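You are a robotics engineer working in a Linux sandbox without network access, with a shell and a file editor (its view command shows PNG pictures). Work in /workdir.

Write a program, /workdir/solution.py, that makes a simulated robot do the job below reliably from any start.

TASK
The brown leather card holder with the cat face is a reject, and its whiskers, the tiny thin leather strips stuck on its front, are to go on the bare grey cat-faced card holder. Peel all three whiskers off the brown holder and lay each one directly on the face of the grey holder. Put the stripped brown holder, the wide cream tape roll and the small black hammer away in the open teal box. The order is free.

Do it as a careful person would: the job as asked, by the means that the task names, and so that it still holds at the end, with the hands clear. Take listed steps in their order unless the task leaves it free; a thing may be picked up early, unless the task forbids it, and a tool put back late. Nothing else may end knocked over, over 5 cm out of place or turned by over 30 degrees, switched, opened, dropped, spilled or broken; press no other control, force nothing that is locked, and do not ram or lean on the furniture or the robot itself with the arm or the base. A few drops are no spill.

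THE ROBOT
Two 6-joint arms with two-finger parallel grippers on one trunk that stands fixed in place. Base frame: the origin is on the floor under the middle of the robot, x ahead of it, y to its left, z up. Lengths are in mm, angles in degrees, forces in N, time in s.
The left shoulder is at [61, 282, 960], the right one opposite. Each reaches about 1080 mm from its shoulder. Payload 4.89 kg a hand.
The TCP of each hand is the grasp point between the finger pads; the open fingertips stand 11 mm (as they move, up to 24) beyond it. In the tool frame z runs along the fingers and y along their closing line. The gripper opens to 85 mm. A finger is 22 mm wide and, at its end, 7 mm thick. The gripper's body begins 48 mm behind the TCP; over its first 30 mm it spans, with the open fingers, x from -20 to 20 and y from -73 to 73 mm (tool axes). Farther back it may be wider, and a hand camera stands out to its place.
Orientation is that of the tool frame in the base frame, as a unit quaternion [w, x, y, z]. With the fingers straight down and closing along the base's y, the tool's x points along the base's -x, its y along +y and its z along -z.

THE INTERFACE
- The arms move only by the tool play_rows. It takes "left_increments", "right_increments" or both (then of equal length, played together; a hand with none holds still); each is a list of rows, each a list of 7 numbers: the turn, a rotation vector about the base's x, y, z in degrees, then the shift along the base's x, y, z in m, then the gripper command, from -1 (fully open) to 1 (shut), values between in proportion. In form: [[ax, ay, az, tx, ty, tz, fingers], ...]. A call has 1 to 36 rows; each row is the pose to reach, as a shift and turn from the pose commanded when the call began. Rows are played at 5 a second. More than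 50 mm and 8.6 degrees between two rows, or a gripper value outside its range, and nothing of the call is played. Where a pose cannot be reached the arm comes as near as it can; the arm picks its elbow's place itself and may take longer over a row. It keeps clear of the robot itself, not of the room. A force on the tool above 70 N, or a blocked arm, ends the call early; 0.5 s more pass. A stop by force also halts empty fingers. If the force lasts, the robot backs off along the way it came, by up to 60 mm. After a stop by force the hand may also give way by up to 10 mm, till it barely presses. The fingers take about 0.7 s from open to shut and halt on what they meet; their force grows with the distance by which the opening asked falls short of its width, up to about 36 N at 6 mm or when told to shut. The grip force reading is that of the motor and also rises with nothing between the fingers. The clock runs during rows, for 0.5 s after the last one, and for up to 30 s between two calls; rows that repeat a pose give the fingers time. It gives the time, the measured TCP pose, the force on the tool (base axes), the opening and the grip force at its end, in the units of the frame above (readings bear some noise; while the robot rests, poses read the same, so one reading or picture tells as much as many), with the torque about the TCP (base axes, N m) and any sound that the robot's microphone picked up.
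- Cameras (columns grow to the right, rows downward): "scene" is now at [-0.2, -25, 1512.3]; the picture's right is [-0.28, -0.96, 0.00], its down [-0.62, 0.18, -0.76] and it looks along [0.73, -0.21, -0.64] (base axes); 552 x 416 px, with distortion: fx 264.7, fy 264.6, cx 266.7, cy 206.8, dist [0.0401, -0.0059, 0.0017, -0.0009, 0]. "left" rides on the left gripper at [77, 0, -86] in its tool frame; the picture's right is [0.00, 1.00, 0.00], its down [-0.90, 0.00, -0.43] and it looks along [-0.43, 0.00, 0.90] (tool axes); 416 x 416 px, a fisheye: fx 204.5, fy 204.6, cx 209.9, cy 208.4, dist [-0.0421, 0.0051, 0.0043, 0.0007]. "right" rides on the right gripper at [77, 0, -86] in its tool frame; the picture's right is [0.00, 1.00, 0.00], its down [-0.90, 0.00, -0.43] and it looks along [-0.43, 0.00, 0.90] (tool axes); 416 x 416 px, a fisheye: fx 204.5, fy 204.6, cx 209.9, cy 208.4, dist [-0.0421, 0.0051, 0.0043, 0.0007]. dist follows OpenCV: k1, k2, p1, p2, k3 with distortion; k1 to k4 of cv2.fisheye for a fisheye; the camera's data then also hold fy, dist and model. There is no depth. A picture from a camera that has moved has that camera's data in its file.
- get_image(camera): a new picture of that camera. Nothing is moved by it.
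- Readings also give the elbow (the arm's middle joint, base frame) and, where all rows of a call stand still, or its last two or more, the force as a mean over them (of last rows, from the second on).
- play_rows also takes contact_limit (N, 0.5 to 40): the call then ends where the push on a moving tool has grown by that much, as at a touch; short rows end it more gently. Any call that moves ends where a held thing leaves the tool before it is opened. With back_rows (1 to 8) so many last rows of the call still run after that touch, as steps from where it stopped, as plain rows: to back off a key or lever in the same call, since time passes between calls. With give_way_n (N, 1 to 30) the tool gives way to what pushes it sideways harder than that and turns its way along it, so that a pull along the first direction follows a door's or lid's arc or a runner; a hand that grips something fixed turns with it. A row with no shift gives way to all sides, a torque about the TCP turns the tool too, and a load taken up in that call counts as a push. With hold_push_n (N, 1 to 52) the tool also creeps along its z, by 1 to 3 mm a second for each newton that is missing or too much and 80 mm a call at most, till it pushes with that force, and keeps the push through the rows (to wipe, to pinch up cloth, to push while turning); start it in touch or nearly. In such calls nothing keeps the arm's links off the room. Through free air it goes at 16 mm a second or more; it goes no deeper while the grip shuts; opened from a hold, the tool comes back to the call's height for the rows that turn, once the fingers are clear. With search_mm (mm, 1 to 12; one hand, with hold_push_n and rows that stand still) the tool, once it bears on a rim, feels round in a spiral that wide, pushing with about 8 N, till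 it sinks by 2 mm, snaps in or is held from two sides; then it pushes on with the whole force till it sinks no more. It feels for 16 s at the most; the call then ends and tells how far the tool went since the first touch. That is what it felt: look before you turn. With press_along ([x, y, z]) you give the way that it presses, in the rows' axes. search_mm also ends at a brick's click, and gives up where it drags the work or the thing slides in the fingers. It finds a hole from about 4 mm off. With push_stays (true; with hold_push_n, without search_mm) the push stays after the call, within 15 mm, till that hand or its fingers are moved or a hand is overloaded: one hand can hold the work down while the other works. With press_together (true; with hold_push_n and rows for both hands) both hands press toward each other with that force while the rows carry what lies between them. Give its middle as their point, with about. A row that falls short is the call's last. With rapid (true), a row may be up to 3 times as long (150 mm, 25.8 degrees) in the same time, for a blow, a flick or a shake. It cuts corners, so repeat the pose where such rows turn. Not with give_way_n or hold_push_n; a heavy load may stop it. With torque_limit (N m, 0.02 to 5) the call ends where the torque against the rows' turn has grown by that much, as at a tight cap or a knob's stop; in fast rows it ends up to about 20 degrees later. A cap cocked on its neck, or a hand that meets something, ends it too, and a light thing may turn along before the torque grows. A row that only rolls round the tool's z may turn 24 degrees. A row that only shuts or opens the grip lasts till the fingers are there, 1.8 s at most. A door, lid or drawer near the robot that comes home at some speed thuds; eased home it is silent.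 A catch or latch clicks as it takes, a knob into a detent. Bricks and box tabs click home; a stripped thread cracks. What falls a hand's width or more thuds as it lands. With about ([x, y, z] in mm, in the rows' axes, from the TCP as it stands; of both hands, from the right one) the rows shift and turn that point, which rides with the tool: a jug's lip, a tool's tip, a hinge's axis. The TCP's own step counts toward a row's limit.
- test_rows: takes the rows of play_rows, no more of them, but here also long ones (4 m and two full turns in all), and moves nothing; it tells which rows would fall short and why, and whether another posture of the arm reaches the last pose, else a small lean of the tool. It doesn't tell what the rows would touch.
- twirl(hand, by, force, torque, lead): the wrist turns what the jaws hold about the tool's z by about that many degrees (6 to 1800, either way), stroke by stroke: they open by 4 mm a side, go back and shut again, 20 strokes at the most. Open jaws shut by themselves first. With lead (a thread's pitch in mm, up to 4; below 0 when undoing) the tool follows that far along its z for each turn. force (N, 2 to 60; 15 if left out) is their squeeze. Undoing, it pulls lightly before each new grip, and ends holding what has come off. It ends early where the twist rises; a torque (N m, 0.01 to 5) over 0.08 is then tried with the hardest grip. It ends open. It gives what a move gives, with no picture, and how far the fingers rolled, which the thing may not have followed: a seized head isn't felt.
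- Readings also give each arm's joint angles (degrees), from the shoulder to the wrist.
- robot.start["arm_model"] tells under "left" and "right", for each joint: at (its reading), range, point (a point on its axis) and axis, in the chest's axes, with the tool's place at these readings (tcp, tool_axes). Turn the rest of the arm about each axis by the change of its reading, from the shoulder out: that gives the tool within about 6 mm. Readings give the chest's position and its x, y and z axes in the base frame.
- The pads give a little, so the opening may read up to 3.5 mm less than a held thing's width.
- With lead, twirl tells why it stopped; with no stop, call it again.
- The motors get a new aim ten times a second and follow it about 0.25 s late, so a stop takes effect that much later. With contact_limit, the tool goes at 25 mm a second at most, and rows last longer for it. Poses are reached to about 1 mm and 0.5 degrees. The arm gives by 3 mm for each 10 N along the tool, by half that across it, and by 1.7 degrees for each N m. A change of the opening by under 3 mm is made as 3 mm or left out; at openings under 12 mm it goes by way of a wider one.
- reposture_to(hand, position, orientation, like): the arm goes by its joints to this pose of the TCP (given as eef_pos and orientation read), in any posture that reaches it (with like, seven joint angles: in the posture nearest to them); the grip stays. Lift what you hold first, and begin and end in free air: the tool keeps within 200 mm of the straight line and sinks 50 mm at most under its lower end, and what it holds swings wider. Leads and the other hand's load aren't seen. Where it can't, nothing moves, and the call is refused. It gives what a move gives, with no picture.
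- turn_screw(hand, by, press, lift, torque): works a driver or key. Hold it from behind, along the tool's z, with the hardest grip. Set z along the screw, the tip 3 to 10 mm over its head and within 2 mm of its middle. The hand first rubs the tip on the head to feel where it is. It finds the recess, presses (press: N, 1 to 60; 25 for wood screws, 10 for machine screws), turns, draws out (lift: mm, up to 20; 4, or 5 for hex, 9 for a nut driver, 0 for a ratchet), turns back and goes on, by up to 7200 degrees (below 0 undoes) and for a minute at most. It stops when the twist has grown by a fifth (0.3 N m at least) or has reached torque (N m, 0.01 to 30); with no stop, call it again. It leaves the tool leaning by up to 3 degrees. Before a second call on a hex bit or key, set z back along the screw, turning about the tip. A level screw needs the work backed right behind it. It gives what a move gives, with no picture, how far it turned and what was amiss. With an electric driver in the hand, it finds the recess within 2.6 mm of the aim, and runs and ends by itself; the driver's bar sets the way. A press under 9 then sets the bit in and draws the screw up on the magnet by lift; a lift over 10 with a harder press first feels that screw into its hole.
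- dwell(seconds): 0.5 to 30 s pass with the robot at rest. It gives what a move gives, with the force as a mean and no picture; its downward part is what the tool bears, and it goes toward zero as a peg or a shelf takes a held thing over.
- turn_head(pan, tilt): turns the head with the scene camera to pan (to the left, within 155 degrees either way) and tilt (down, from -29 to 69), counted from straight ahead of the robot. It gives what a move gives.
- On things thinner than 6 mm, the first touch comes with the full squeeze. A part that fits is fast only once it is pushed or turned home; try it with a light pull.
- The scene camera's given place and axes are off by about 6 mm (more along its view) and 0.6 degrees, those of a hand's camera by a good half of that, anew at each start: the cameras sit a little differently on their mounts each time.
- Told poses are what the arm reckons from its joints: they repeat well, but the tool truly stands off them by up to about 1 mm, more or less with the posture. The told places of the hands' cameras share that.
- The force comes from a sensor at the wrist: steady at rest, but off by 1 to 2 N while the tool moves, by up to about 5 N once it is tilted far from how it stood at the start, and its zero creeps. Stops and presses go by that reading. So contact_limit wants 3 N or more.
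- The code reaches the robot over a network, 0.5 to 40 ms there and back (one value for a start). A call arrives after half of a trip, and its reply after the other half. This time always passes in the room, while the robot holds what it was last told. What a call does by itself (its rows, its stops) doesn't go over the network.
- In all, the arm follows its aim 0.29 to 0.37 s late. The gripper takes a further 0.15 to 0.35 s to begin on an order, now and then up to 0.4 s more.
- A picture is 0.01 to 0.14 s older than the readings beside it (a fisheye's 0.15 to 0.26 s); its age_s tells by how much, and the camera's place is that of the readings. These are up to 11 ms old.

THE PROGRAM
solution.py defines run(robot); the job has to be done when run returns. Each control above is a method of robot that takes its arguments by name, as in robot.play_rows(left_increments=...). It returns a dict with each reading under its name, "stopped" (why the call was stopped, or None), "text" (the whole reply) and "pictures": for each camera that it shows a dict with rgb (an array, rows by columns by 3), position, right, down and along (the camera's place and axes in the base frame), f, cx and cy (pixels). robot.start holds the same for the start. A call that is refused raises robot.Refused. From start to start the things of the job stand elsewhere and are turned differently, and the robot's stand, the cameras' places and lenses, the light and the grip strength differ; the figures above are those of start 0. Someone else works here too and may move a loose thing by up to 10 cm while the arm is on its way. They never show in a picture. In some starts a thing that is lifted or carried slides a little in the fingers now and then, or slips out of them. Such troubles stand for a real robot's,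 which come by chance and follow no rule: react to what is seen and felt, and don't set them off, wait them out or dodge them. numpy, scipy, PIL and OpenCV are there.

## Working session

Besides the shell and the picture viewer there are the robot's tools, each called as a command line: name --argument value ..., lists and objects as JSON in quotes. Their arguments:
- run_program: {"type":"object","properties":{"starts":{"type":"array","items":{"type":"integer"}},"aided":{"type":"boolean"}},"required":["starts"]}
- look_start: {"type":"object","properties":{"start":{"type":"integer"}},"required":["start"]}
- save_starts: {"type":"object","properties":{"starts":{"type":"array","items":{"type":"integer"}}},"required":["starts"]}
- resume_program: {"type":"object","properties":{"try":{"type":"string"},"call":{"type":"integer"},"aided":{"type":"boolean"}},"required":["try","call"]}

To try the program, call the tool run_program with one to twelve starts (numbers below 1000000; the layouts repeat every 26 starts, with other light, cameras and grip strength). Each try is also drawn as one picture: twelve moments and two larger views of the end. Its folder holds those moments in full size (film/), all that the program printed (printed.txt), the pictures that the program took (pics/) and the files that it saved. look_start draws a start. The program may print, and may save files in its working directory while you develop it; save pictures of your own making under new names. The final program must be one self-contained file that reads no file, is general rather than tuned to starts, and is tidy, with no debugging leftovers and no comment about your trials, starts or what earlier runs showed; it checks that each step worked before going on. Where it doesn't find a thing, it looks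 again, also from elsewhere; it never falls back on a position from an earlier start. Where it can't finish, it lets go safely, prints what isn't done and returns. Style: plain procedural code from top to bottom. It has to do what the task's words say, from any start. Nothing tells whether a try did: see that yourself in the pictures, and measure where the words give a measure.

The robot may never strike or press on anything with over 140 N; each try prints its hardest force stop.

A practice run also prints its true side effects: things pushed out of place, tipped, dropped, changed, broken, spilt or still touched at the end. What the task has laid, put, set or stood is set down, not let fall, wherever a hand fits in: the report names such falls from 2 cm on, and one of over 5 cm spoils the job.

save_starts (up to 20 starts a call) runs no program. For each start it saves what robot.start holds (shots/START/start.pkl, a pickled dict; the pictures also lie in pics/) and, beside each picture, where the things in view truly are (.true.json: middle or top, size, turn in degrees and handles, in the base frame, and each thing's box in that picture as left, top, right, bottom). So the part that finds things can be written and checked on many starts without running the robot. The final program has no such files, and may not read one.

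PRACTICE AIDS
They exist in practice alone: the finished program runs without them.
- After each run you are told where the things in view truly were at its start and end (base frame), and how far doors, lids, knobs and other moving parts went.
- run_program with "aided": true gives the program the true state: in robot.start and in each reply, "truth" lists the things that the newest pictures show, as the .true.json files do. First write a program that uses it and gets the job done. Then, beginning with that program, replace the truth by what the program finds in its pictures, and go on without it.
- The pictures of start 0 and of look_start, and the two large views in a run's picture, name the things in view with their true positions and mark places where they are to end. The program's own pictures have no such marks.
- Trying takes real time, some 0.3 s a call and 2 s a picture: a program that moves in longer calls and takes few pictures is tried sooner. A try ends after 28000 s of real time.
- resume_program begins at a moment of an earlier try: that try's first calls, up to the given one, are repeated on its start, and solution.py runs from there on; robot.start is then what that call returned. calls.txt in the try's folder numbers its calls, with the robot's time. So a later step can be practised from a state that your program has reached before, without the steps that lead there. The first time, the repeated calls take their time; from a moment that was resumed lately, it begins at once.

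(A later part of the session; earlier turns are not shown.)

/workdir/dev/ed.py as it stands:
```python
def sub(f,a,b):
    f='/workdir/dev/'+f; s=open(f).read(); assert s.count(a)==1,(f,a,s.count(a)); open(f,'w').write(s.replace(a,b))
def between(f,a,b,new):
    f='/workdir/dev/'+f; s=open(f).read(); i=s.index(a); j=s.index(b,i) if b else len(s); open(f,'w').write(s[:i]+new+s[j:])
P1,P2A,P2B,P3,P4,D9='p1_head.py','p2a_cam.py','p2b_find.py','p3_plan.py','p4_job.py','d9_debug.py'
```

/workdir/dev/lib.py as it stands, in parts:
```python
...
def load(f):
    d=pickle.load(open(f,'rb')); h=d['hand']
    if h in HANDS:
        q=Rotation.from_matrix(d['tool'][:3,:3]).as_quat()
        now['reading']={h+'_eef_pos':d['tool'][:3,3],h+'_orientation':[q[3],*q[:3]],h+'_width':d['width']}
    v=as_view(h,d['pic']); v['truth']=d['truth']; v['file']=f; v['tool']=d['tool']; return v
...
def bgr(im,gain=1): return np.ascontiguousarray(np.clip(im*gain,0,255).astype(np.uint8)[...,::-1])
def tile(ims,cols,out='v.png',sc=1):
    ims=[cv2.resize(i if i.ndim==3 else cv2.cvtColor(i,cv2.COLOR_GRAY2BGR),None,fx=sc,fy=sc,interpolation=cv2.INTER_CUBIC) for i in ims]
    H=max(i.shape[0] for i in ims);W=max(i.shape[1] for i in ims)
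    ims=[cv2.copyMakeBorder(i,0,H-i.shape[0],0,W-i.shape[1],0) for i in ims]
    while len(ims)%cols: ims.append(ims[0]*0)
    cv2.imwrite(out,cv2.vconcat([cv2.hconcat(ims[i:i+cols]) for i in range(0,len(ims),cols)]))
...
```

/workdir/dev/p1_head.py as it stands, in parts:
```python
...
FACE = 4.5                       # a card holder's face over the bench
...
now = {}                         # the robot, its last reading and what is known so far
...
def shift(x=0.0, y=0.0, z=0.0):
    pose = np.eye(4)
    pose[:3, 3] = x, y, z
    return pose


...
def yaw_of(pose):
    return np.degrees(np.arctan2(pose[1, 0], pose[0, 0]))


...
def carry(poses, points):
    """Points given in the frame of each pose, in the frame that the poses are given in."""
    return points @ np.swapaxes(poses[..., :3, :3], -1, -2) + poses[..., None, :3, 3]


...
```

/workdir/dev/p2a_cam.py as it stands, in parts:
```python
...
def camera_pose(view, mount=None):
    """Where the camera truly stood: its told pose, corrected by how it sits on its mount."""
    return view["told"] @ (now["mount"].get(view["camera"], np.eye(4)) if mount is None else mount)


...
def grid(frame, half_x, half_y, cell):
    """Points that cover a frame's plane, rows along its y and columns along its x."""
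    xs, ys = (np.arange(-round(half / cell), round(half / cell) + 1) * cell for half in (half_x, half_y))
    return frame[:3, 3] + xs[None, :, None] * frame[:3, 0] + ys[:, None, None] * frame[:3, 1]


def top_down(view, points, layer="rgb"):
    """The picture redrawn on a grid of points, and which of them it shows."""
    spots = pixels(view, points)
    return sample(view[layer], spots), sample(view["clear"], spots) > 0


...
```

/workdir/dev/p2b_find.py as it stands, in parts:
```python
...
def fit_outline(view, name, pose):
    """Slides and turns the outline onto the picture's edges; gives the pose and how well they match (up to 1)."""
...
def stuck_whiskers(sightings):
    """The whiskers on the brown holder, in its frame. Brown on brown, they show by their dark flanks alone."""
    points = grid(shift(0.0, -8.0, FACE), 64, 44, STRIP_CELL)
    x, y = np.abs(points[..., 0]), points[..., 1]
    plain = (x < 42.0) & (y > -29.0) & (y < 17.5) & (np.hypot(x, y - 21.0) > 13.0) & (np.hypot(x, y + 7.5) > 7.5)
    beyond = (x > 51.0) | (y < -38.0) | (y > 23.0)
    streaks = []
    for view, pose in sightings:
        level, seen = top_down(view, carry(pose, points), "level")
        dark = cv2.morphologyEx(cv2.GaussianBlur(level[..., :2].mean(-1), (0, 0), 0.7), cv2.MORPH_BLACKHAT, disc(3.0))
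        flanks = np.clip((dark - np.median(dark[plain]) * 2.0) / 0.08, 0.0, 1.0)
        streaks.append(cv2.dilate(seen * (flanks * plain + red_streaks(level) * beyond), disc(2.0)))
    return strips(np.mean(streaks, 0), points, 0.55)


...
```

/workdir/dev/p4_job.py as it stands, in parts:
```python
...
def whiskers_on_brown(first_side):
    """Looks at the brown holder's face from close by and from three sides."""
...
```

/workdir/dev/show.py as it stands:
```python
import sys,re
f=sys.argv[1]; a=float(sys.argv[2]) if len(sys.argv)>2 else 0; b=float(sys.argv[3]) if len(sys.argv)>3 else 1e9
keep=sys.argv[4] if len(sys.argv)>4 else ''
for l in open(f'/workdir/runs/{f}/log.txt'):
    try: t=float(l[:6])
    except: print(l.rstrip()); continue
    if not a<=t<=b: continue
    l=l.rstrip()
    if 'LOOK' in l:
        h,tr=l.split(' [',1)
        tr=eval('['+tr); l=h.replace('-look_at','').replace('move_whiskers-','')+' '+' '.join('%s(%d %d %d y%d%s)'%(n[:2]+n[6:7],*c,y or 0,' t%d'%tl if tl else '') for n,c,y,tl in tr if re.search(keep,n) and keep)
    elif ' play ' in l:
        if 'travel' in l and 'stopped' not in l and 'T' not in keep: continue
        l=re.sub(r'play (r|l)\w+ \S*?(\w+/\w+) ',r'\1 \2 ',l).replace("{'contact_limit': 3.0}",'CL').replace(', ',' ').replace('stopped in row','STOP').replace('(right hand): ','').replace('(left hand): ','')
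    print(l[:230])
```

```bash
cd /workdir; cat dev/x_probe.py | head -60; ls runs | grep -i "01[0-3]"; cat dev/x_grip.py | head -50
```

```text
def run(robot):
    now.clear()
    now.update(robot=robot, reading=robot.start, mount={}, surveys={}, failed=[], stowed=[], bench=shift(z=BENCH), hand="right")
    now.update({"taken from": None, "aim": {hand: tool(hand) for hand in HANDS}, "width": dict.fromkeys(HANDS, OPEN)})
    park("left")
    H = on_bench(609, 114, -45)
    hand = "right"
    base = pointing_down(yaw_of(H) + 45, 25, 20)
    corners = carry(base, pad_corners(0.0)); low = corners[np.argmin(corners[:, 2])]
    print(corners.round(1))
    first = True
    pts = [(40, 0), (25, 0), (25, 8), (25, 14), (25, 19), (25, 24), (25, 30), (12, 14), (12, 8), (12, 0), (12, -8), (6, -8), (3,-8), (0, -8), (0, -2), (0, 2), (0, 8), (0, 14), (0, 20), (0, 28),
           (-8, 10), (-14, 10), (-20, 12), (-27, 17), (-40, 15), (-42, -8), (-25, -7), (-8, -7), (-8, -18), (0, -25), (0, -33), (58, 0)]
    for x, y in pts:
        p = base.copy(); p[:3, 3] = (H @ shift(x, y, FACE))[:3, 3] - low
        if first: travel(hand, raised(p, 6), 0.0); first = False
        else: go(hand, at_height(now["aim"][hand], p[2, 3] + 5), raised(p, 5), settle=1)
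        s = touch(hand, raised(p, -7), step=1.0)
        r = now["reading"]
        print(x, y, "h %.2f" % (tool(hand)[2, 3] - p[2, 3] + FACE), "F", r["right_wrist_force"], s)
    go(hand, raised(now["aim"][hand], 60))
010_start0
010_start20
010_start3
011_start0
012_start1
012_start10
012_start11
012_start12
012_start13
012_start14
012_start2
012_start4
012_start5
012_start6
012_start7
012_start9
013_start10
013_start13
013_start14
013_start6

import pickle
def wh_truth(hand, tag=None):
    r = now["robot"].get_image(camera=hand)
    if tag: pickle.dump({"pic": r["pictures"][hand]}, open(tag + ".pkl", "wb"))
    return [t for t in r["truth"] if "whisker" in t["name"]], [t for t in r["truth"] if t["name"] == "brown cat holder"]
VARIANTS = [(0, 0.0, 3.0), (0, 2.5, 3.0), (12, 0.0, 3.0), (12, 1.2, 3.0), (0, 0.0, 8.0), (7, 0.0, 3.0)]
def run(robot):
    now.clear()
    now.update(robot=robot, reading=robot.start, mount={}, surveys={}, failed=[], stowed=[], bench=shift(z=BENCH), hand="right")
    now.update({"taken from": None, "aim": {hand: tool(hand) for hand in HANDS}, "width": dict.fromkeys(HANDS, OPEN)})
    now["views"] = []
    hand = "right"; park("left")
    t = [t for t in robot.start["truth"] if t["name"] == "brown cat holder"][0]
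    H = on_bench(*t["centre"][:2], t["yaw"]); seed = int(t["centre"][0] + t["centre"][1]) // 7
    for trial in range(6):
        x, cmd, force = VARIANTS[(trial + seed) % len(VARIANTS)]
        travel(hand, viewpoint(H[:3, 3], 150, yaw_of(H), 0), OPEN)
        W, B = wh_truth(hand); H = on_bench(*B[0]["centre"][:2], B[0]["yaw"]); now["brown holder"] = H; now["grey holder"] = on_bench(0, 0, 0)
        W = [shift(*w["centre"][:2], BENCH + FACE) @ turn("z", w["yaw"]) for w in W if w["centre"][2] > 754.5]
        opts = []
        for i, w in enumerate(W):
            for sx in (1, -1):
                for flip in (0, 180):
                    p = w @ pinch(sx * x, 0, flip, 0, 0, NARROW, 0)
                    gap = gaps_to(p, points_of(W[:i] + W[i + 1:]) + in_the_way(w), 11, 13.5)
                    y = (np.linalg.inv(H) @ p)[1, 3]
                    if gap > 0 and reachable(hand, p, 4): opts.append((max(y, 0) + abs(posture(hand, p)[1] - posture(hand, now["aim"][hand])[1]) / 50 + 5 * ((i + trial) % 2), p))
        if not opts: print("no option"); continue
        pick = min(opts, key=lambda o: o[0])[1]
        travel(hand, raised(pick, 8), NARROW, lowest=LOW)
        touch(hand, raised(pick, -8)); press(hand, force); set_fingers(hand, cmd)
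        r = now["reading"]; out = ["x%d cmd%.1f F%d z%.1f w%.1f g%.0f:" % (x, cmd, force, r["right_eef_pos"][2], r["right_width"], r["right_grip_force"])]
        t0 = r["time_s"]; s = go(hand, raised(now["aim"][hand], 8), step=2.5, settle=1); base = now["aim"][hand]
        for k in range(6):
            if s or opening(hand) < 1: out.append("SLIP %.1f" % (now["reading"]["time_s"] - t0)); break
            W, _ = wh_truth(hand, "t%d_%d" % (trial, k) if k in (0, 5) else None); T = tool(hand)
            w = min(W, key=lambda w: np.linalg.norm(np.array(w["centre"]) - T[:3, 3])) if W else None
            if w: out.append("%s t%d h%d w%.1f;" % (np.round((np.array(w["centre"]) - T[:3, 3]) @ T[:3, :3]).astype(int).tolist(), w["tilt"], w["foot_top_z"][1] - w["foot_top_z"][0], opening(hand)))
            if k < 5: s = go(hand, raised(base, 30), shift(0, 50, 30) @ base, raised(base, 30), base, settle=12)
        print(" ".join(out))
        if opening(hand) > 1:
            touch(hand, raised(pick, -4)); go(hand, raised(now["aim"][hand], 0.8))
        set_fingers(hand, 13.0); go(hand, raised(now["aim"][hand], 12), step=4)
```

```bash
cd /workdir; ls runs/014_start11/*whiskers_on_brown.pkl | sed 's/.*\///' | cut -c1-3 | tr '\n' ' '; cat > dev/t_nose.py <<'EOF'
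exec(open('/workdir/dev/lib.py').read())
ims=[]
run=sys.argv[1]
for n in sys.argv[2:]:
    f=glob.glob(f'/workdir/runs/{run}/{n}_*.pkl')[0]
    d=pickle.load(open(f,'rb')); now.update(d['now']); v=load(f)
    pose=fit_outline(v,'brown holder',now['brown holder'])[0]
    pts=grid(shift(0,-4,FACE),56,40,0.25)
    rgb,seen=top_down(v,carry(pose,pts))
    ims.append(bgr(rgb,1.6)[::-1])
tile(ims,3)
EOF
python3 dev/t_nose.py 014_start11 09 10 11 21 22 23 39 40 41
```

```text
09_ 10_ 11_ 21_ 22_ 23_ 27_ 28_ 29_ 33_ 34_ 35_ 39_ 40_ 41_ 46_ 47_ 48_ 64_ 65_ 66_ 
```

View /workdir/v.png

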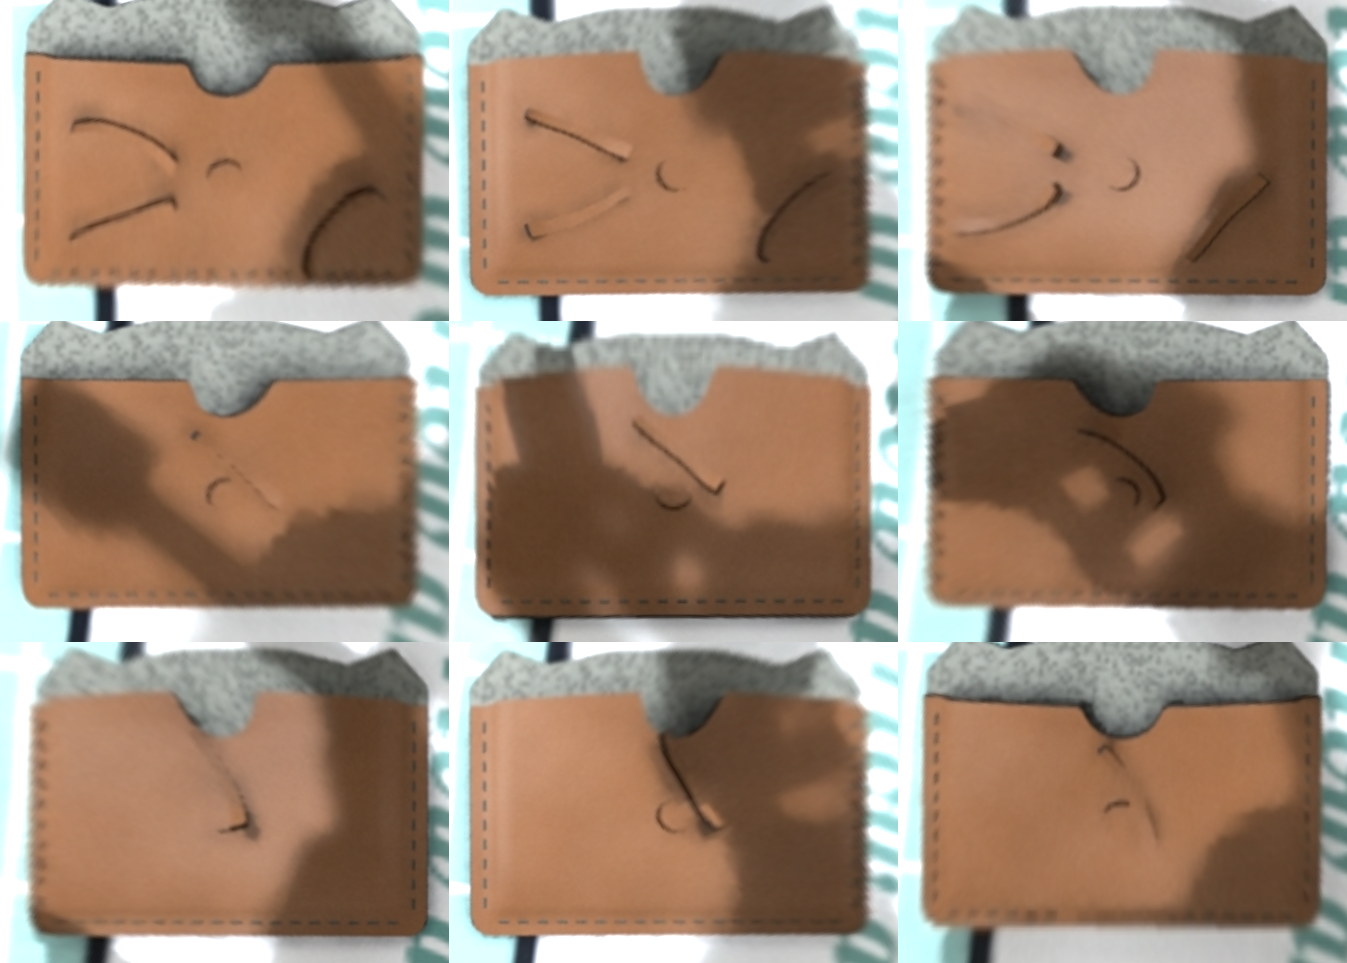

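```bash
cd /workdir; cat dev/t_wh2.py; ls runs/01[24]*/*whiskers_on_brown.pkl | wc -l
```

```text
exec(open('/workdir/dev/lib.py').read())
exec(open('/workdir/dev/p2b_find.py').read().replace('found.append(pose)','found.append(pose); SC.append(round(float(scores[way,y,x]),2))').replace('points, 0.55)','points, 0.3)'))
def d(p): return "(%.1f %.1f %d)"%(p[0,3],p[1,3],(yaw_of(p)+90)%180-90)
for run in sys.argv[1:]:
    F=sorted(glob.glob(f'runs/{run}/*move_whiskers-whiskers_on_brown.pkl'))
    groups=[]
    for f in F:
        n=int(os.path.basename(f).split('_')[0])
        if groups and n==groups[-1][-1][0]+1: groups[-1].append((n,f))
        else: groups.append([(n,f)])
    for g in groups[:4]:
        S=[]
        for n,f in g:
            v=load(f); dd=pickle.load(open(f,'rb')); now['mount']=dd['now']['mount']; S.append((v,fit_outline(v,'brown holder',dd['now']['brown holder'])[0]))
        SC=[]; t=time.time(); W=stuck_whiskers(S); print(run,g[0][0],[d(p) for p in W],SC,'%.1fs'%(time.time()-t))
    for f in sorted(glob.glob(f'runs/{run}/*dropped*.pkl'))[:8]:
        v=load(f); now['mount']=pickle.load(open(f,'rb'))['now']['mount']; e=camera_pose(v)
        SC=[]; t=time.time(); print(os.path.basename(f)[:3],[d(p) for p in loose_whiskers(v,np.eye(4),grid(shift(e[0,3],e[1,3],BENCH),110,110,0.5))],SC,'%.1fs'%(time.time()-t))
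219
```

```bash
cd /workdir; cat > /tmp/e2.py <<'EOF'
exec(open('dev/ed.py').read())
sub(P2B,'''    plain = (x < 42.0) & (y > -29.0) & (y < 17.5) & (np.hypot(x, y - 21.0) > 13.0) & (np.hypot(x, y + 7.5) > 7.5)
    beyond = (x > 51.0) | (y < -38.0) | (y > 23.0)
''','''    plain = (x < 44.0) & (y > -30.5) & (y < 18.5) & (np.hypot(x, y - 21.5) > 11.5)
    beyond = (x > 51.0) | (y < -38.0) | (y > 23.0) | (np.hypot(x, y - 22.5) < 7.0)
''')
EOF
python3 /tmp/e2.py; cat > dev/t_wh3.py <<'EOF'
exec(open('/workdir/dev/lib.py').read())
exec(open('/workdir/dev/p2b_find.py').read().replace('found.append(pose)','found.append(pose); SC.append(round(float(scores[way,y,x]),2))').replace('points, 0.55)','points, 0.3)'))
def d(p): return "(%.0f %.0f %d)"%(p[0,3],p[1,3],(yaw_of(p)+90)%180-90)
for run in sorted(sum((glob.glob('runs/'+a) for a in sys.argv[1:]),[])):
    F=sorted(glob.glob(f'{run}/*move_whiskers-whiskers_on_brown.pkl'),key=lambda f:int(os.path.basename(f).split('_')[0]))
    groups=[]
    for f in F:
        n=int(os.path.basename(f).split('_')[0])
        if groups and n==groups[-1][-1][0]+1: groups[-1].append((n,f))
        else: groups.append([(n,f)])
    for g in groups[:7]:
        S=[]
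        for n,f in g:
            v=load(f); dd=pickle.load(open(f,'rb')); now['mount']=dd['now']['mount']; S.append((v,fit_outline(v,'brown holder',dd['now']['brown holder'])[0]))
        SC=[]; W=stuck_whiskers(S); print(run[5:].replace('_start','/'),g[0][0],' '.join(d(p)+str(s) for p,s in zip(W,SC)))
EOF
timeout 500 python3 dev/t_wh3.py '014*' '012*'
```

```text
012/1 9 (28 -18 48)1.0 (-27 -19 23)0.86 (-22 1 -24)0.83 (-0 -7 0)0.49 (-2 -12 -5)0.36
012/1 22 (-0 -7 29)0.46
012/1 32 (-0 -7 2)0.46
012/1 42 (-1 -7 35)0.45
012/1 52 (-0 -7 -1)0.44
012/1 62 (-0 -7 29)0.45
012/1 72 (-0 -6 0)0.45
012/10 9 (27 -18 49)1.0 (-27 -19 22)0.87 (-22 1 -23)0.85 (-1 -7 25)0.57 (6 -11 25)0.44 (-38 7 53)0.35
012/11 9 (27 -18 49)1.0 (-25 -18 22)0.88 (-23 2 -22)0.85 (-0 -7 6)0.48 (0 -12 6)0.34
012/11 15 (-26 4 -21)0.97 (-25 -17 21)0.91 (28 -17 48)0.81 (-1 -8 -5)0.52 (43 10 -89)0.35
012/12 9 (27 -18 49)1.0 (-27 -19 23)0.94 (-24 2 -22)0.86 (-1 -7 30)0.56 (-38 -6 -84)0.42
012/12 18 (-28 -19 33)1.0 (-23 2 -22)0.86 (-2 -9 -59)0.57 (27 -19 -69)0.37 (-38 2 -87)0.36
012/12 27 (-28 -4 16)1.0 (0 -9 56)0.57 (-7 -7 55)0.47 (-10 3 59)0.4 (-29 8 2)0.31 (18 -1 41)0.3
012/13 9 (27 -18 48)1.0 (-27 -18 22)0.91 (-25 2 -21)0.84 (-0 -7 4)0.55 (-0 -13 11)0.41
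012/14 9 (28 -18 48)1.0 (-26 -18 22)0.91 (-22 1 -23)0.84 (-1 -7 16)0.48 (-38 7 62)0.32
012/2 9 (28 -18 48)1.0 (-26 -19 21)0.87 (-23 1 -23)0.83 (-0 -7 12)0.49
012/2 16 (-27 4 -22)0.96 (-25 -17 21)0.92 (-1 -8 0)0.52
012/2 33 (-1 -7 7)0.45
012/2 44 (0 -7 -28)0.48
012/2 54 (-1 -7 8)0.46
012/2 64 (0 -7 -27)0.47
012/2 75 (-0 -7 6)0.45
012/4 9 (28 -18 48)1.0 (-27 -19 22)0.91 (-22 1 -23)0.84 (-1 -7 14)0.56 (-39 6 67)0.32
012/5 9 (27 -18 49)1.0 (-24 2 -22)0.87 (-27 -19 23)0.85 (-1 -7 29)0.53
012/5 22 (0 -7 31)0.5
012/5 32 (-0 -6 -13)0.47
012/5 42 (-0 -7 37)0.5
012/5 52 (0 -6 -5)0.47
012/5 62 (-0 -7 32)0.5
012/5 72 (-0 -7 0)0.47
012/6 9 (27 -18 47)1.0 (-28 -19 22)0.86 (-24 2 -23)0.86 (-0 -7 4)0.52 (38 -16 79)0.35
012/7 9 (27 -18 48)1.0 (-26 -18 22)0.93 (-23 1 -23)0.86 (0 -7 11)0.52 (36 -20 59)0.41
012/7 15 (-27 4 -22)0.96 (-25 -17 21)0.91 (-1 -8 -5)0.58 (11 -1 5)0.43 (30 -18 26)0.4 (-26 14 -13)0.34
012/7 31 (0 -7 -18)0.52 (32 -17 58)0.37 (19 5 -59)0.32
012/7 47 (0 -7 2)0.51 (36 -17 -83)0.38
012/7 57 (-1 -7 59)0.55 (-26 -1 -8)0.41 (28 -18 69)0.4 (37 -19 73)0.34 (-25 9 -36)0.34
012/7 67 (-0 -6 2)0.51 (33 -21 40)0.38 (32 -13 43)0.35
012/7 77 (0 -8 61)0.59 (-17 -1 -27)0.45 (29 -21 31)0.43 (17 6 56)0.34 (-32 -2 -28)0.33 (-26 12 -15)0.32
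012/9 9 (28 -18 47)1.0 (-26 -18 21)0.85 (-23 2 -23)0.84 (1 -8 55)0.5 (35 -21 50)0.35
012/9 21 (-1 -6 29)0.55 (1 -14 48)0.42 (26 -18 42)0.38 (-25 6 -44)0.35 (-31 -1 -36)0.33
012/9 31 (-2 -8 -39)0.5 (2 -3 -48)0.4 (34 -17 -89)0.33
012/9 41 (-0 -7 41)0.54 (25 -18 51)0.37 (-25 -3 -9)0.36 (37 -20 74)0.34 (-30 14 1)0.3
012/9 51 (-1 -7 15)0.51 (31 -13 59)0.33
012/9 61 (0 -6 26)0.54 (-24 5 -62)0.39 (32 -16 -27)0.38 (-29 -2 -61)0.34 (29 -23 -27)0.33
012/9 71 (0 -8 41)0.49 (33 -20 37)0.31 (33 -10 35)0.3
014/0 9 (27 -18 49)1.0 (-26 -18 21)0.88 (-24 2 -22)0.87 (-1 -7 10)0.5 (38 -17 78)0.33
014/11 9 (27 -18 49)1.0 (-25 -18 21)0.88 (-22 1 -23)0.85 (-1 -7 16)0.48 (1 -12 17)0.32
014/11 21 (1 0 -42)0.9 (-1 -9 -12)0.44
014/11 27 (5 -1 -64)1.0 (-1 -8 -51)0.43 (-1 1 -61)0.32
014/11 33 (1 -1 -66)1.0 (-2 -10 -36)0.39
014/11 39 (4 -3 -61)0.92 (-2 -8 -56)0.45
014/11 46 (-1 -7 46)0.46 (3 -11 46)0.36
014/11 64 (0 -7 -5)0.45
014/12 9 (27 -18 48)1.0 (-26 -18 23)0.93 (-24 2 -23)0.85 (-2 -7 -66)0.56 (5 -5 -63)0.46 (-38 -5 -83)0.4
014/12 15 (-27 4 -20)0.93 (27 -17 46)0.84 (-0 -6 28)0.58 (56 -33 6)0.53 (-15 -8 57)0.43
014/5 9 (27 -18 49)1.0 (-26 -18 22)0.9 (-23 2 -22)0.87 (-1 -7 13)0.5 (0 -12 15)0.37
014/7 9 (28 -18 49)1.0 (-26 -18 21)0.94 (-22 1 -23)0.88 (-0 -7 8)0.54 (38 -19 72)0.42
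014/9 9 (28 -18 48)1.0 (-26 -19 20)0.95 (-24 2 -22)0.88 (-1 -7 35)0.55
```

```bash
cd /workdir; python3 dev/show.py 014_start11 298 372 'whi' | grep -v "still\|calibr\|spot\|press" | cut -c1-170 | head -50; python3 dev/t_nose.py 014_start11 46 47 48
```

```text
 298.0 LOOK 40_whiskers_on_brown brw(652 83 757 y-100 t16)
 302.9 LOOK 41_whiskers_on_brown brw(652 83 757 y-100 t16) brw(728 -35 756 y141)
 302.9   strips ['(3.9 -2.4 4.5 y119)']
 310.9 LOOK 42_take_whisker-look_past brw(652 83 757 y-100 t16)
 314.6 r take_whisker/touch 11 CL [654.5 94.9 779.0] goal [655.0 94.9 771.0] tilt 0 F [0.3 -0.5 1.3] T [0.04 0.05 0.0] w 13.7 STOP 8 the force on the tool changed
 318.2 r take_whisker/set_fingers 6  [654.4 95.2 778.8] goal [654.6 94.9 778.7] tilt 0 F [-0.4 -0.1 2.8] T [0.07 0.11 0.01] w 7.6
 322.1 r take_whisker/set_fingers 6  [654.8 95.1 779.1] goal [654.4 94.8 778.7] tilt 0 F [-0.1 -0.8 4.1] T [0.08 0.08 0.0] w 1.9
 323.9 r move_whiskers/take_whisker 6  [654.8 94.8 786.9] goal [654.4 94.8 788.7] tilt 0 F [0.4 -0.6 -0.1] T [0.08 0.04 0.0] w 1.9
 326.5 LOOK 43_lay_whisker-look_past brw(728 -35 756 y141)
 330.1 r lay_whisker/touch 8 CL [740.2 -10.1 779.2] goal [739.8 -9.8 775.0] tilt 0 F [0.5 -0.5 0.7] T [0.08 0.07 0.01] w 1.9 STOP 7 the force on the tool changed
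 330.9 r move_whiskers/lay_whisker 1  [740.1 -10.2 780.3] goal [740.2 -10.1 780.0] tilt 0 F [0.4 -0.7 -0.1] T [0.1 0.06 0.0] w 1.9
 333.2 r release/set_fingers 6  [740.1 -10.2 780.4] goal [740.2 -10.1 780.0] tilt 0 F [0.4 -0.8 -0.1] T [0.1 0.05 0.0] w 12.9
 334.6 r move_whiskers/lay_whisker 4  [740.1 -10.2 792.3] goal [740.2 -10.1 792.0] tilt 0 F [0.1 -0.7 -0.4] T [0.07 0.0 -0.02] w 12.9
 338.3 LOOK 44_s-whiskers_on_grey-locate-follow brw(748 -20 756 y-59 t126) brw(728 -35 756 y141)
 338.3   strips ['(-27.5 -17.8 4.5 y-161)', '(26.5 -9.4 4.5 y169)']
 341.8 LOOK 45_-whiskers_on_brown-locate-follow 
 344.1 LOOK 46_whiskers_on_brown 
 349.1 LOOK 47_whiskers_on_brown brw(748 -20 756 y-59 t126) brw(728 -35 756 y141)
 354.0 LOOK 48_whiskers_on_brown 
 354.0   strips []
 362.5 LOOK 49_dropped_whiskers brw(748 -20 756 y-59 t126) brw(728 -35 756 y141)
 362.5   strips ['(762.9 -80.2 0.0 y110)', '(726.4 -36.5 0.0 y141)']
 367.1 LOOK 50_dropped_whiskers brw(748 -20 756 y-59 t126) brw(728 -35 756 y141)
 367.1   strips []
 370.9 LOOK 51_dropped_whiskers brw(748 -20 756 y-59 t126) brw(728 -35 756 y141)
 370.9   strips ['(760.3 -77.0 0.0 y111)', '(723.6 -33.6 0.0 y140)']
```

View /workdir/v.png

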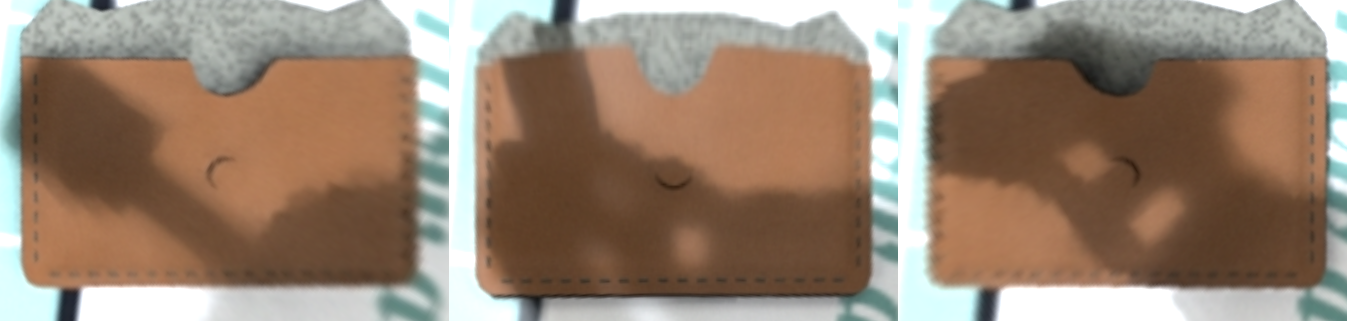

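```bash
cd /workdir; cat > dev/t_grey.py <<'EOF'
exec(open('/workdir/dev/lib.py').read())
ims=[]
for a in sys.argv[1:]:
    run,n=a.split('/')
    f=glob.glob(f'/workdir/runs/{run}/{n}_*.pkl')[0]
    d=pickle.load(open(f,'rb')); now.update(d['now']); v=load(f)
    pose=fit_outline(v,'grey holder',now['grey holder'])[0]
    pts=grid(shift(0,-4,FACE),56,40,0.25)
    rgb,seen=top_down(v,carry(pose,pts))
    ims.append(bgr(rgb,1.4)[::-1])
tile(ims,3)
EOF
python3 dev/t_grey.py 014_start11/43 014_start11/44 014_start11/49 014_start11/51 014_start11/47 014_start11/81; grep -h LOOK runs/01[24]*/log.txt | grep -o "'brown whi', \[[^]]*\], [-0-9.]*, [0-9]*" | awk -F', ' '{print int($NF/10)*10}' | sort -n | uniq -c
```

```text
   1741 0
     18 10
      1 20
     43 120
     98 150
```

View /workdir/v.png

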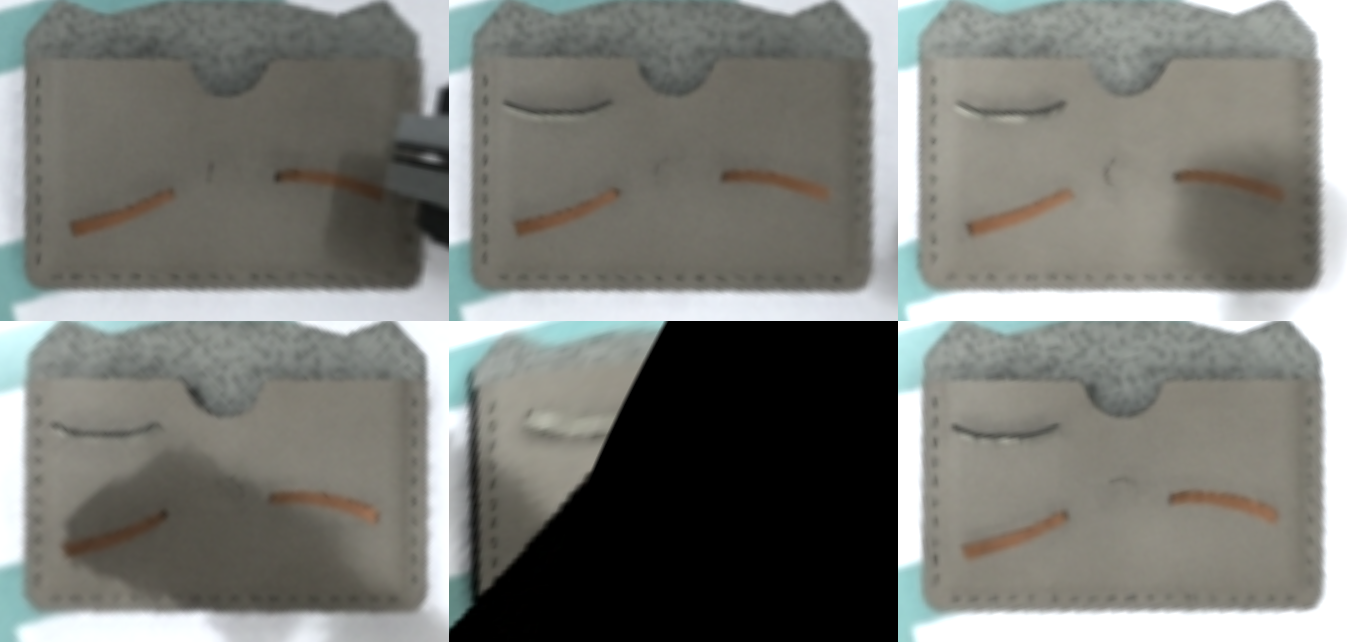

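```bash
cd /workdir; cat > dev/t_flip.py <<'EOF'
exec(open('/workdir/dev/lib.py').read())
ims=[]
for run in sorted(glob.glob('runs/01[24]_*')):
    k=0
    for f in sorted(glob.glob(run+'/*.pkl')):
        d=pickle.load(open(f,'rb'))
        for t in d['truth'] or []:
            if 'whisker' in t['name'] and t['tilt']>60 and t['centre'][2]>740 and t['centre'][2]<760 and k<8:
                now.update(d['now']); v=load(f); e=camera_pose(v)
                if np.linalg.norm(e[:3,3]-t['centre'])>185: continue
                rgb,seen=top_down(v,grid(shift(*t['centre']),25,25,0.25))
                if seen.mean()<0.9: continue
                im=bgr(rgb,1.1); cv2.putText(im,run[5:].replace('_start','/')+' '+os.path.basename(f)[:2]+' t%d'%t['tilt'],(2,14),0,0.45,(0,0,255),1); ims.append(im); k+=1
print(len(ims)); tile(ims,8)
EOF
python3 dev/t_flip.py
```

```text
16
```

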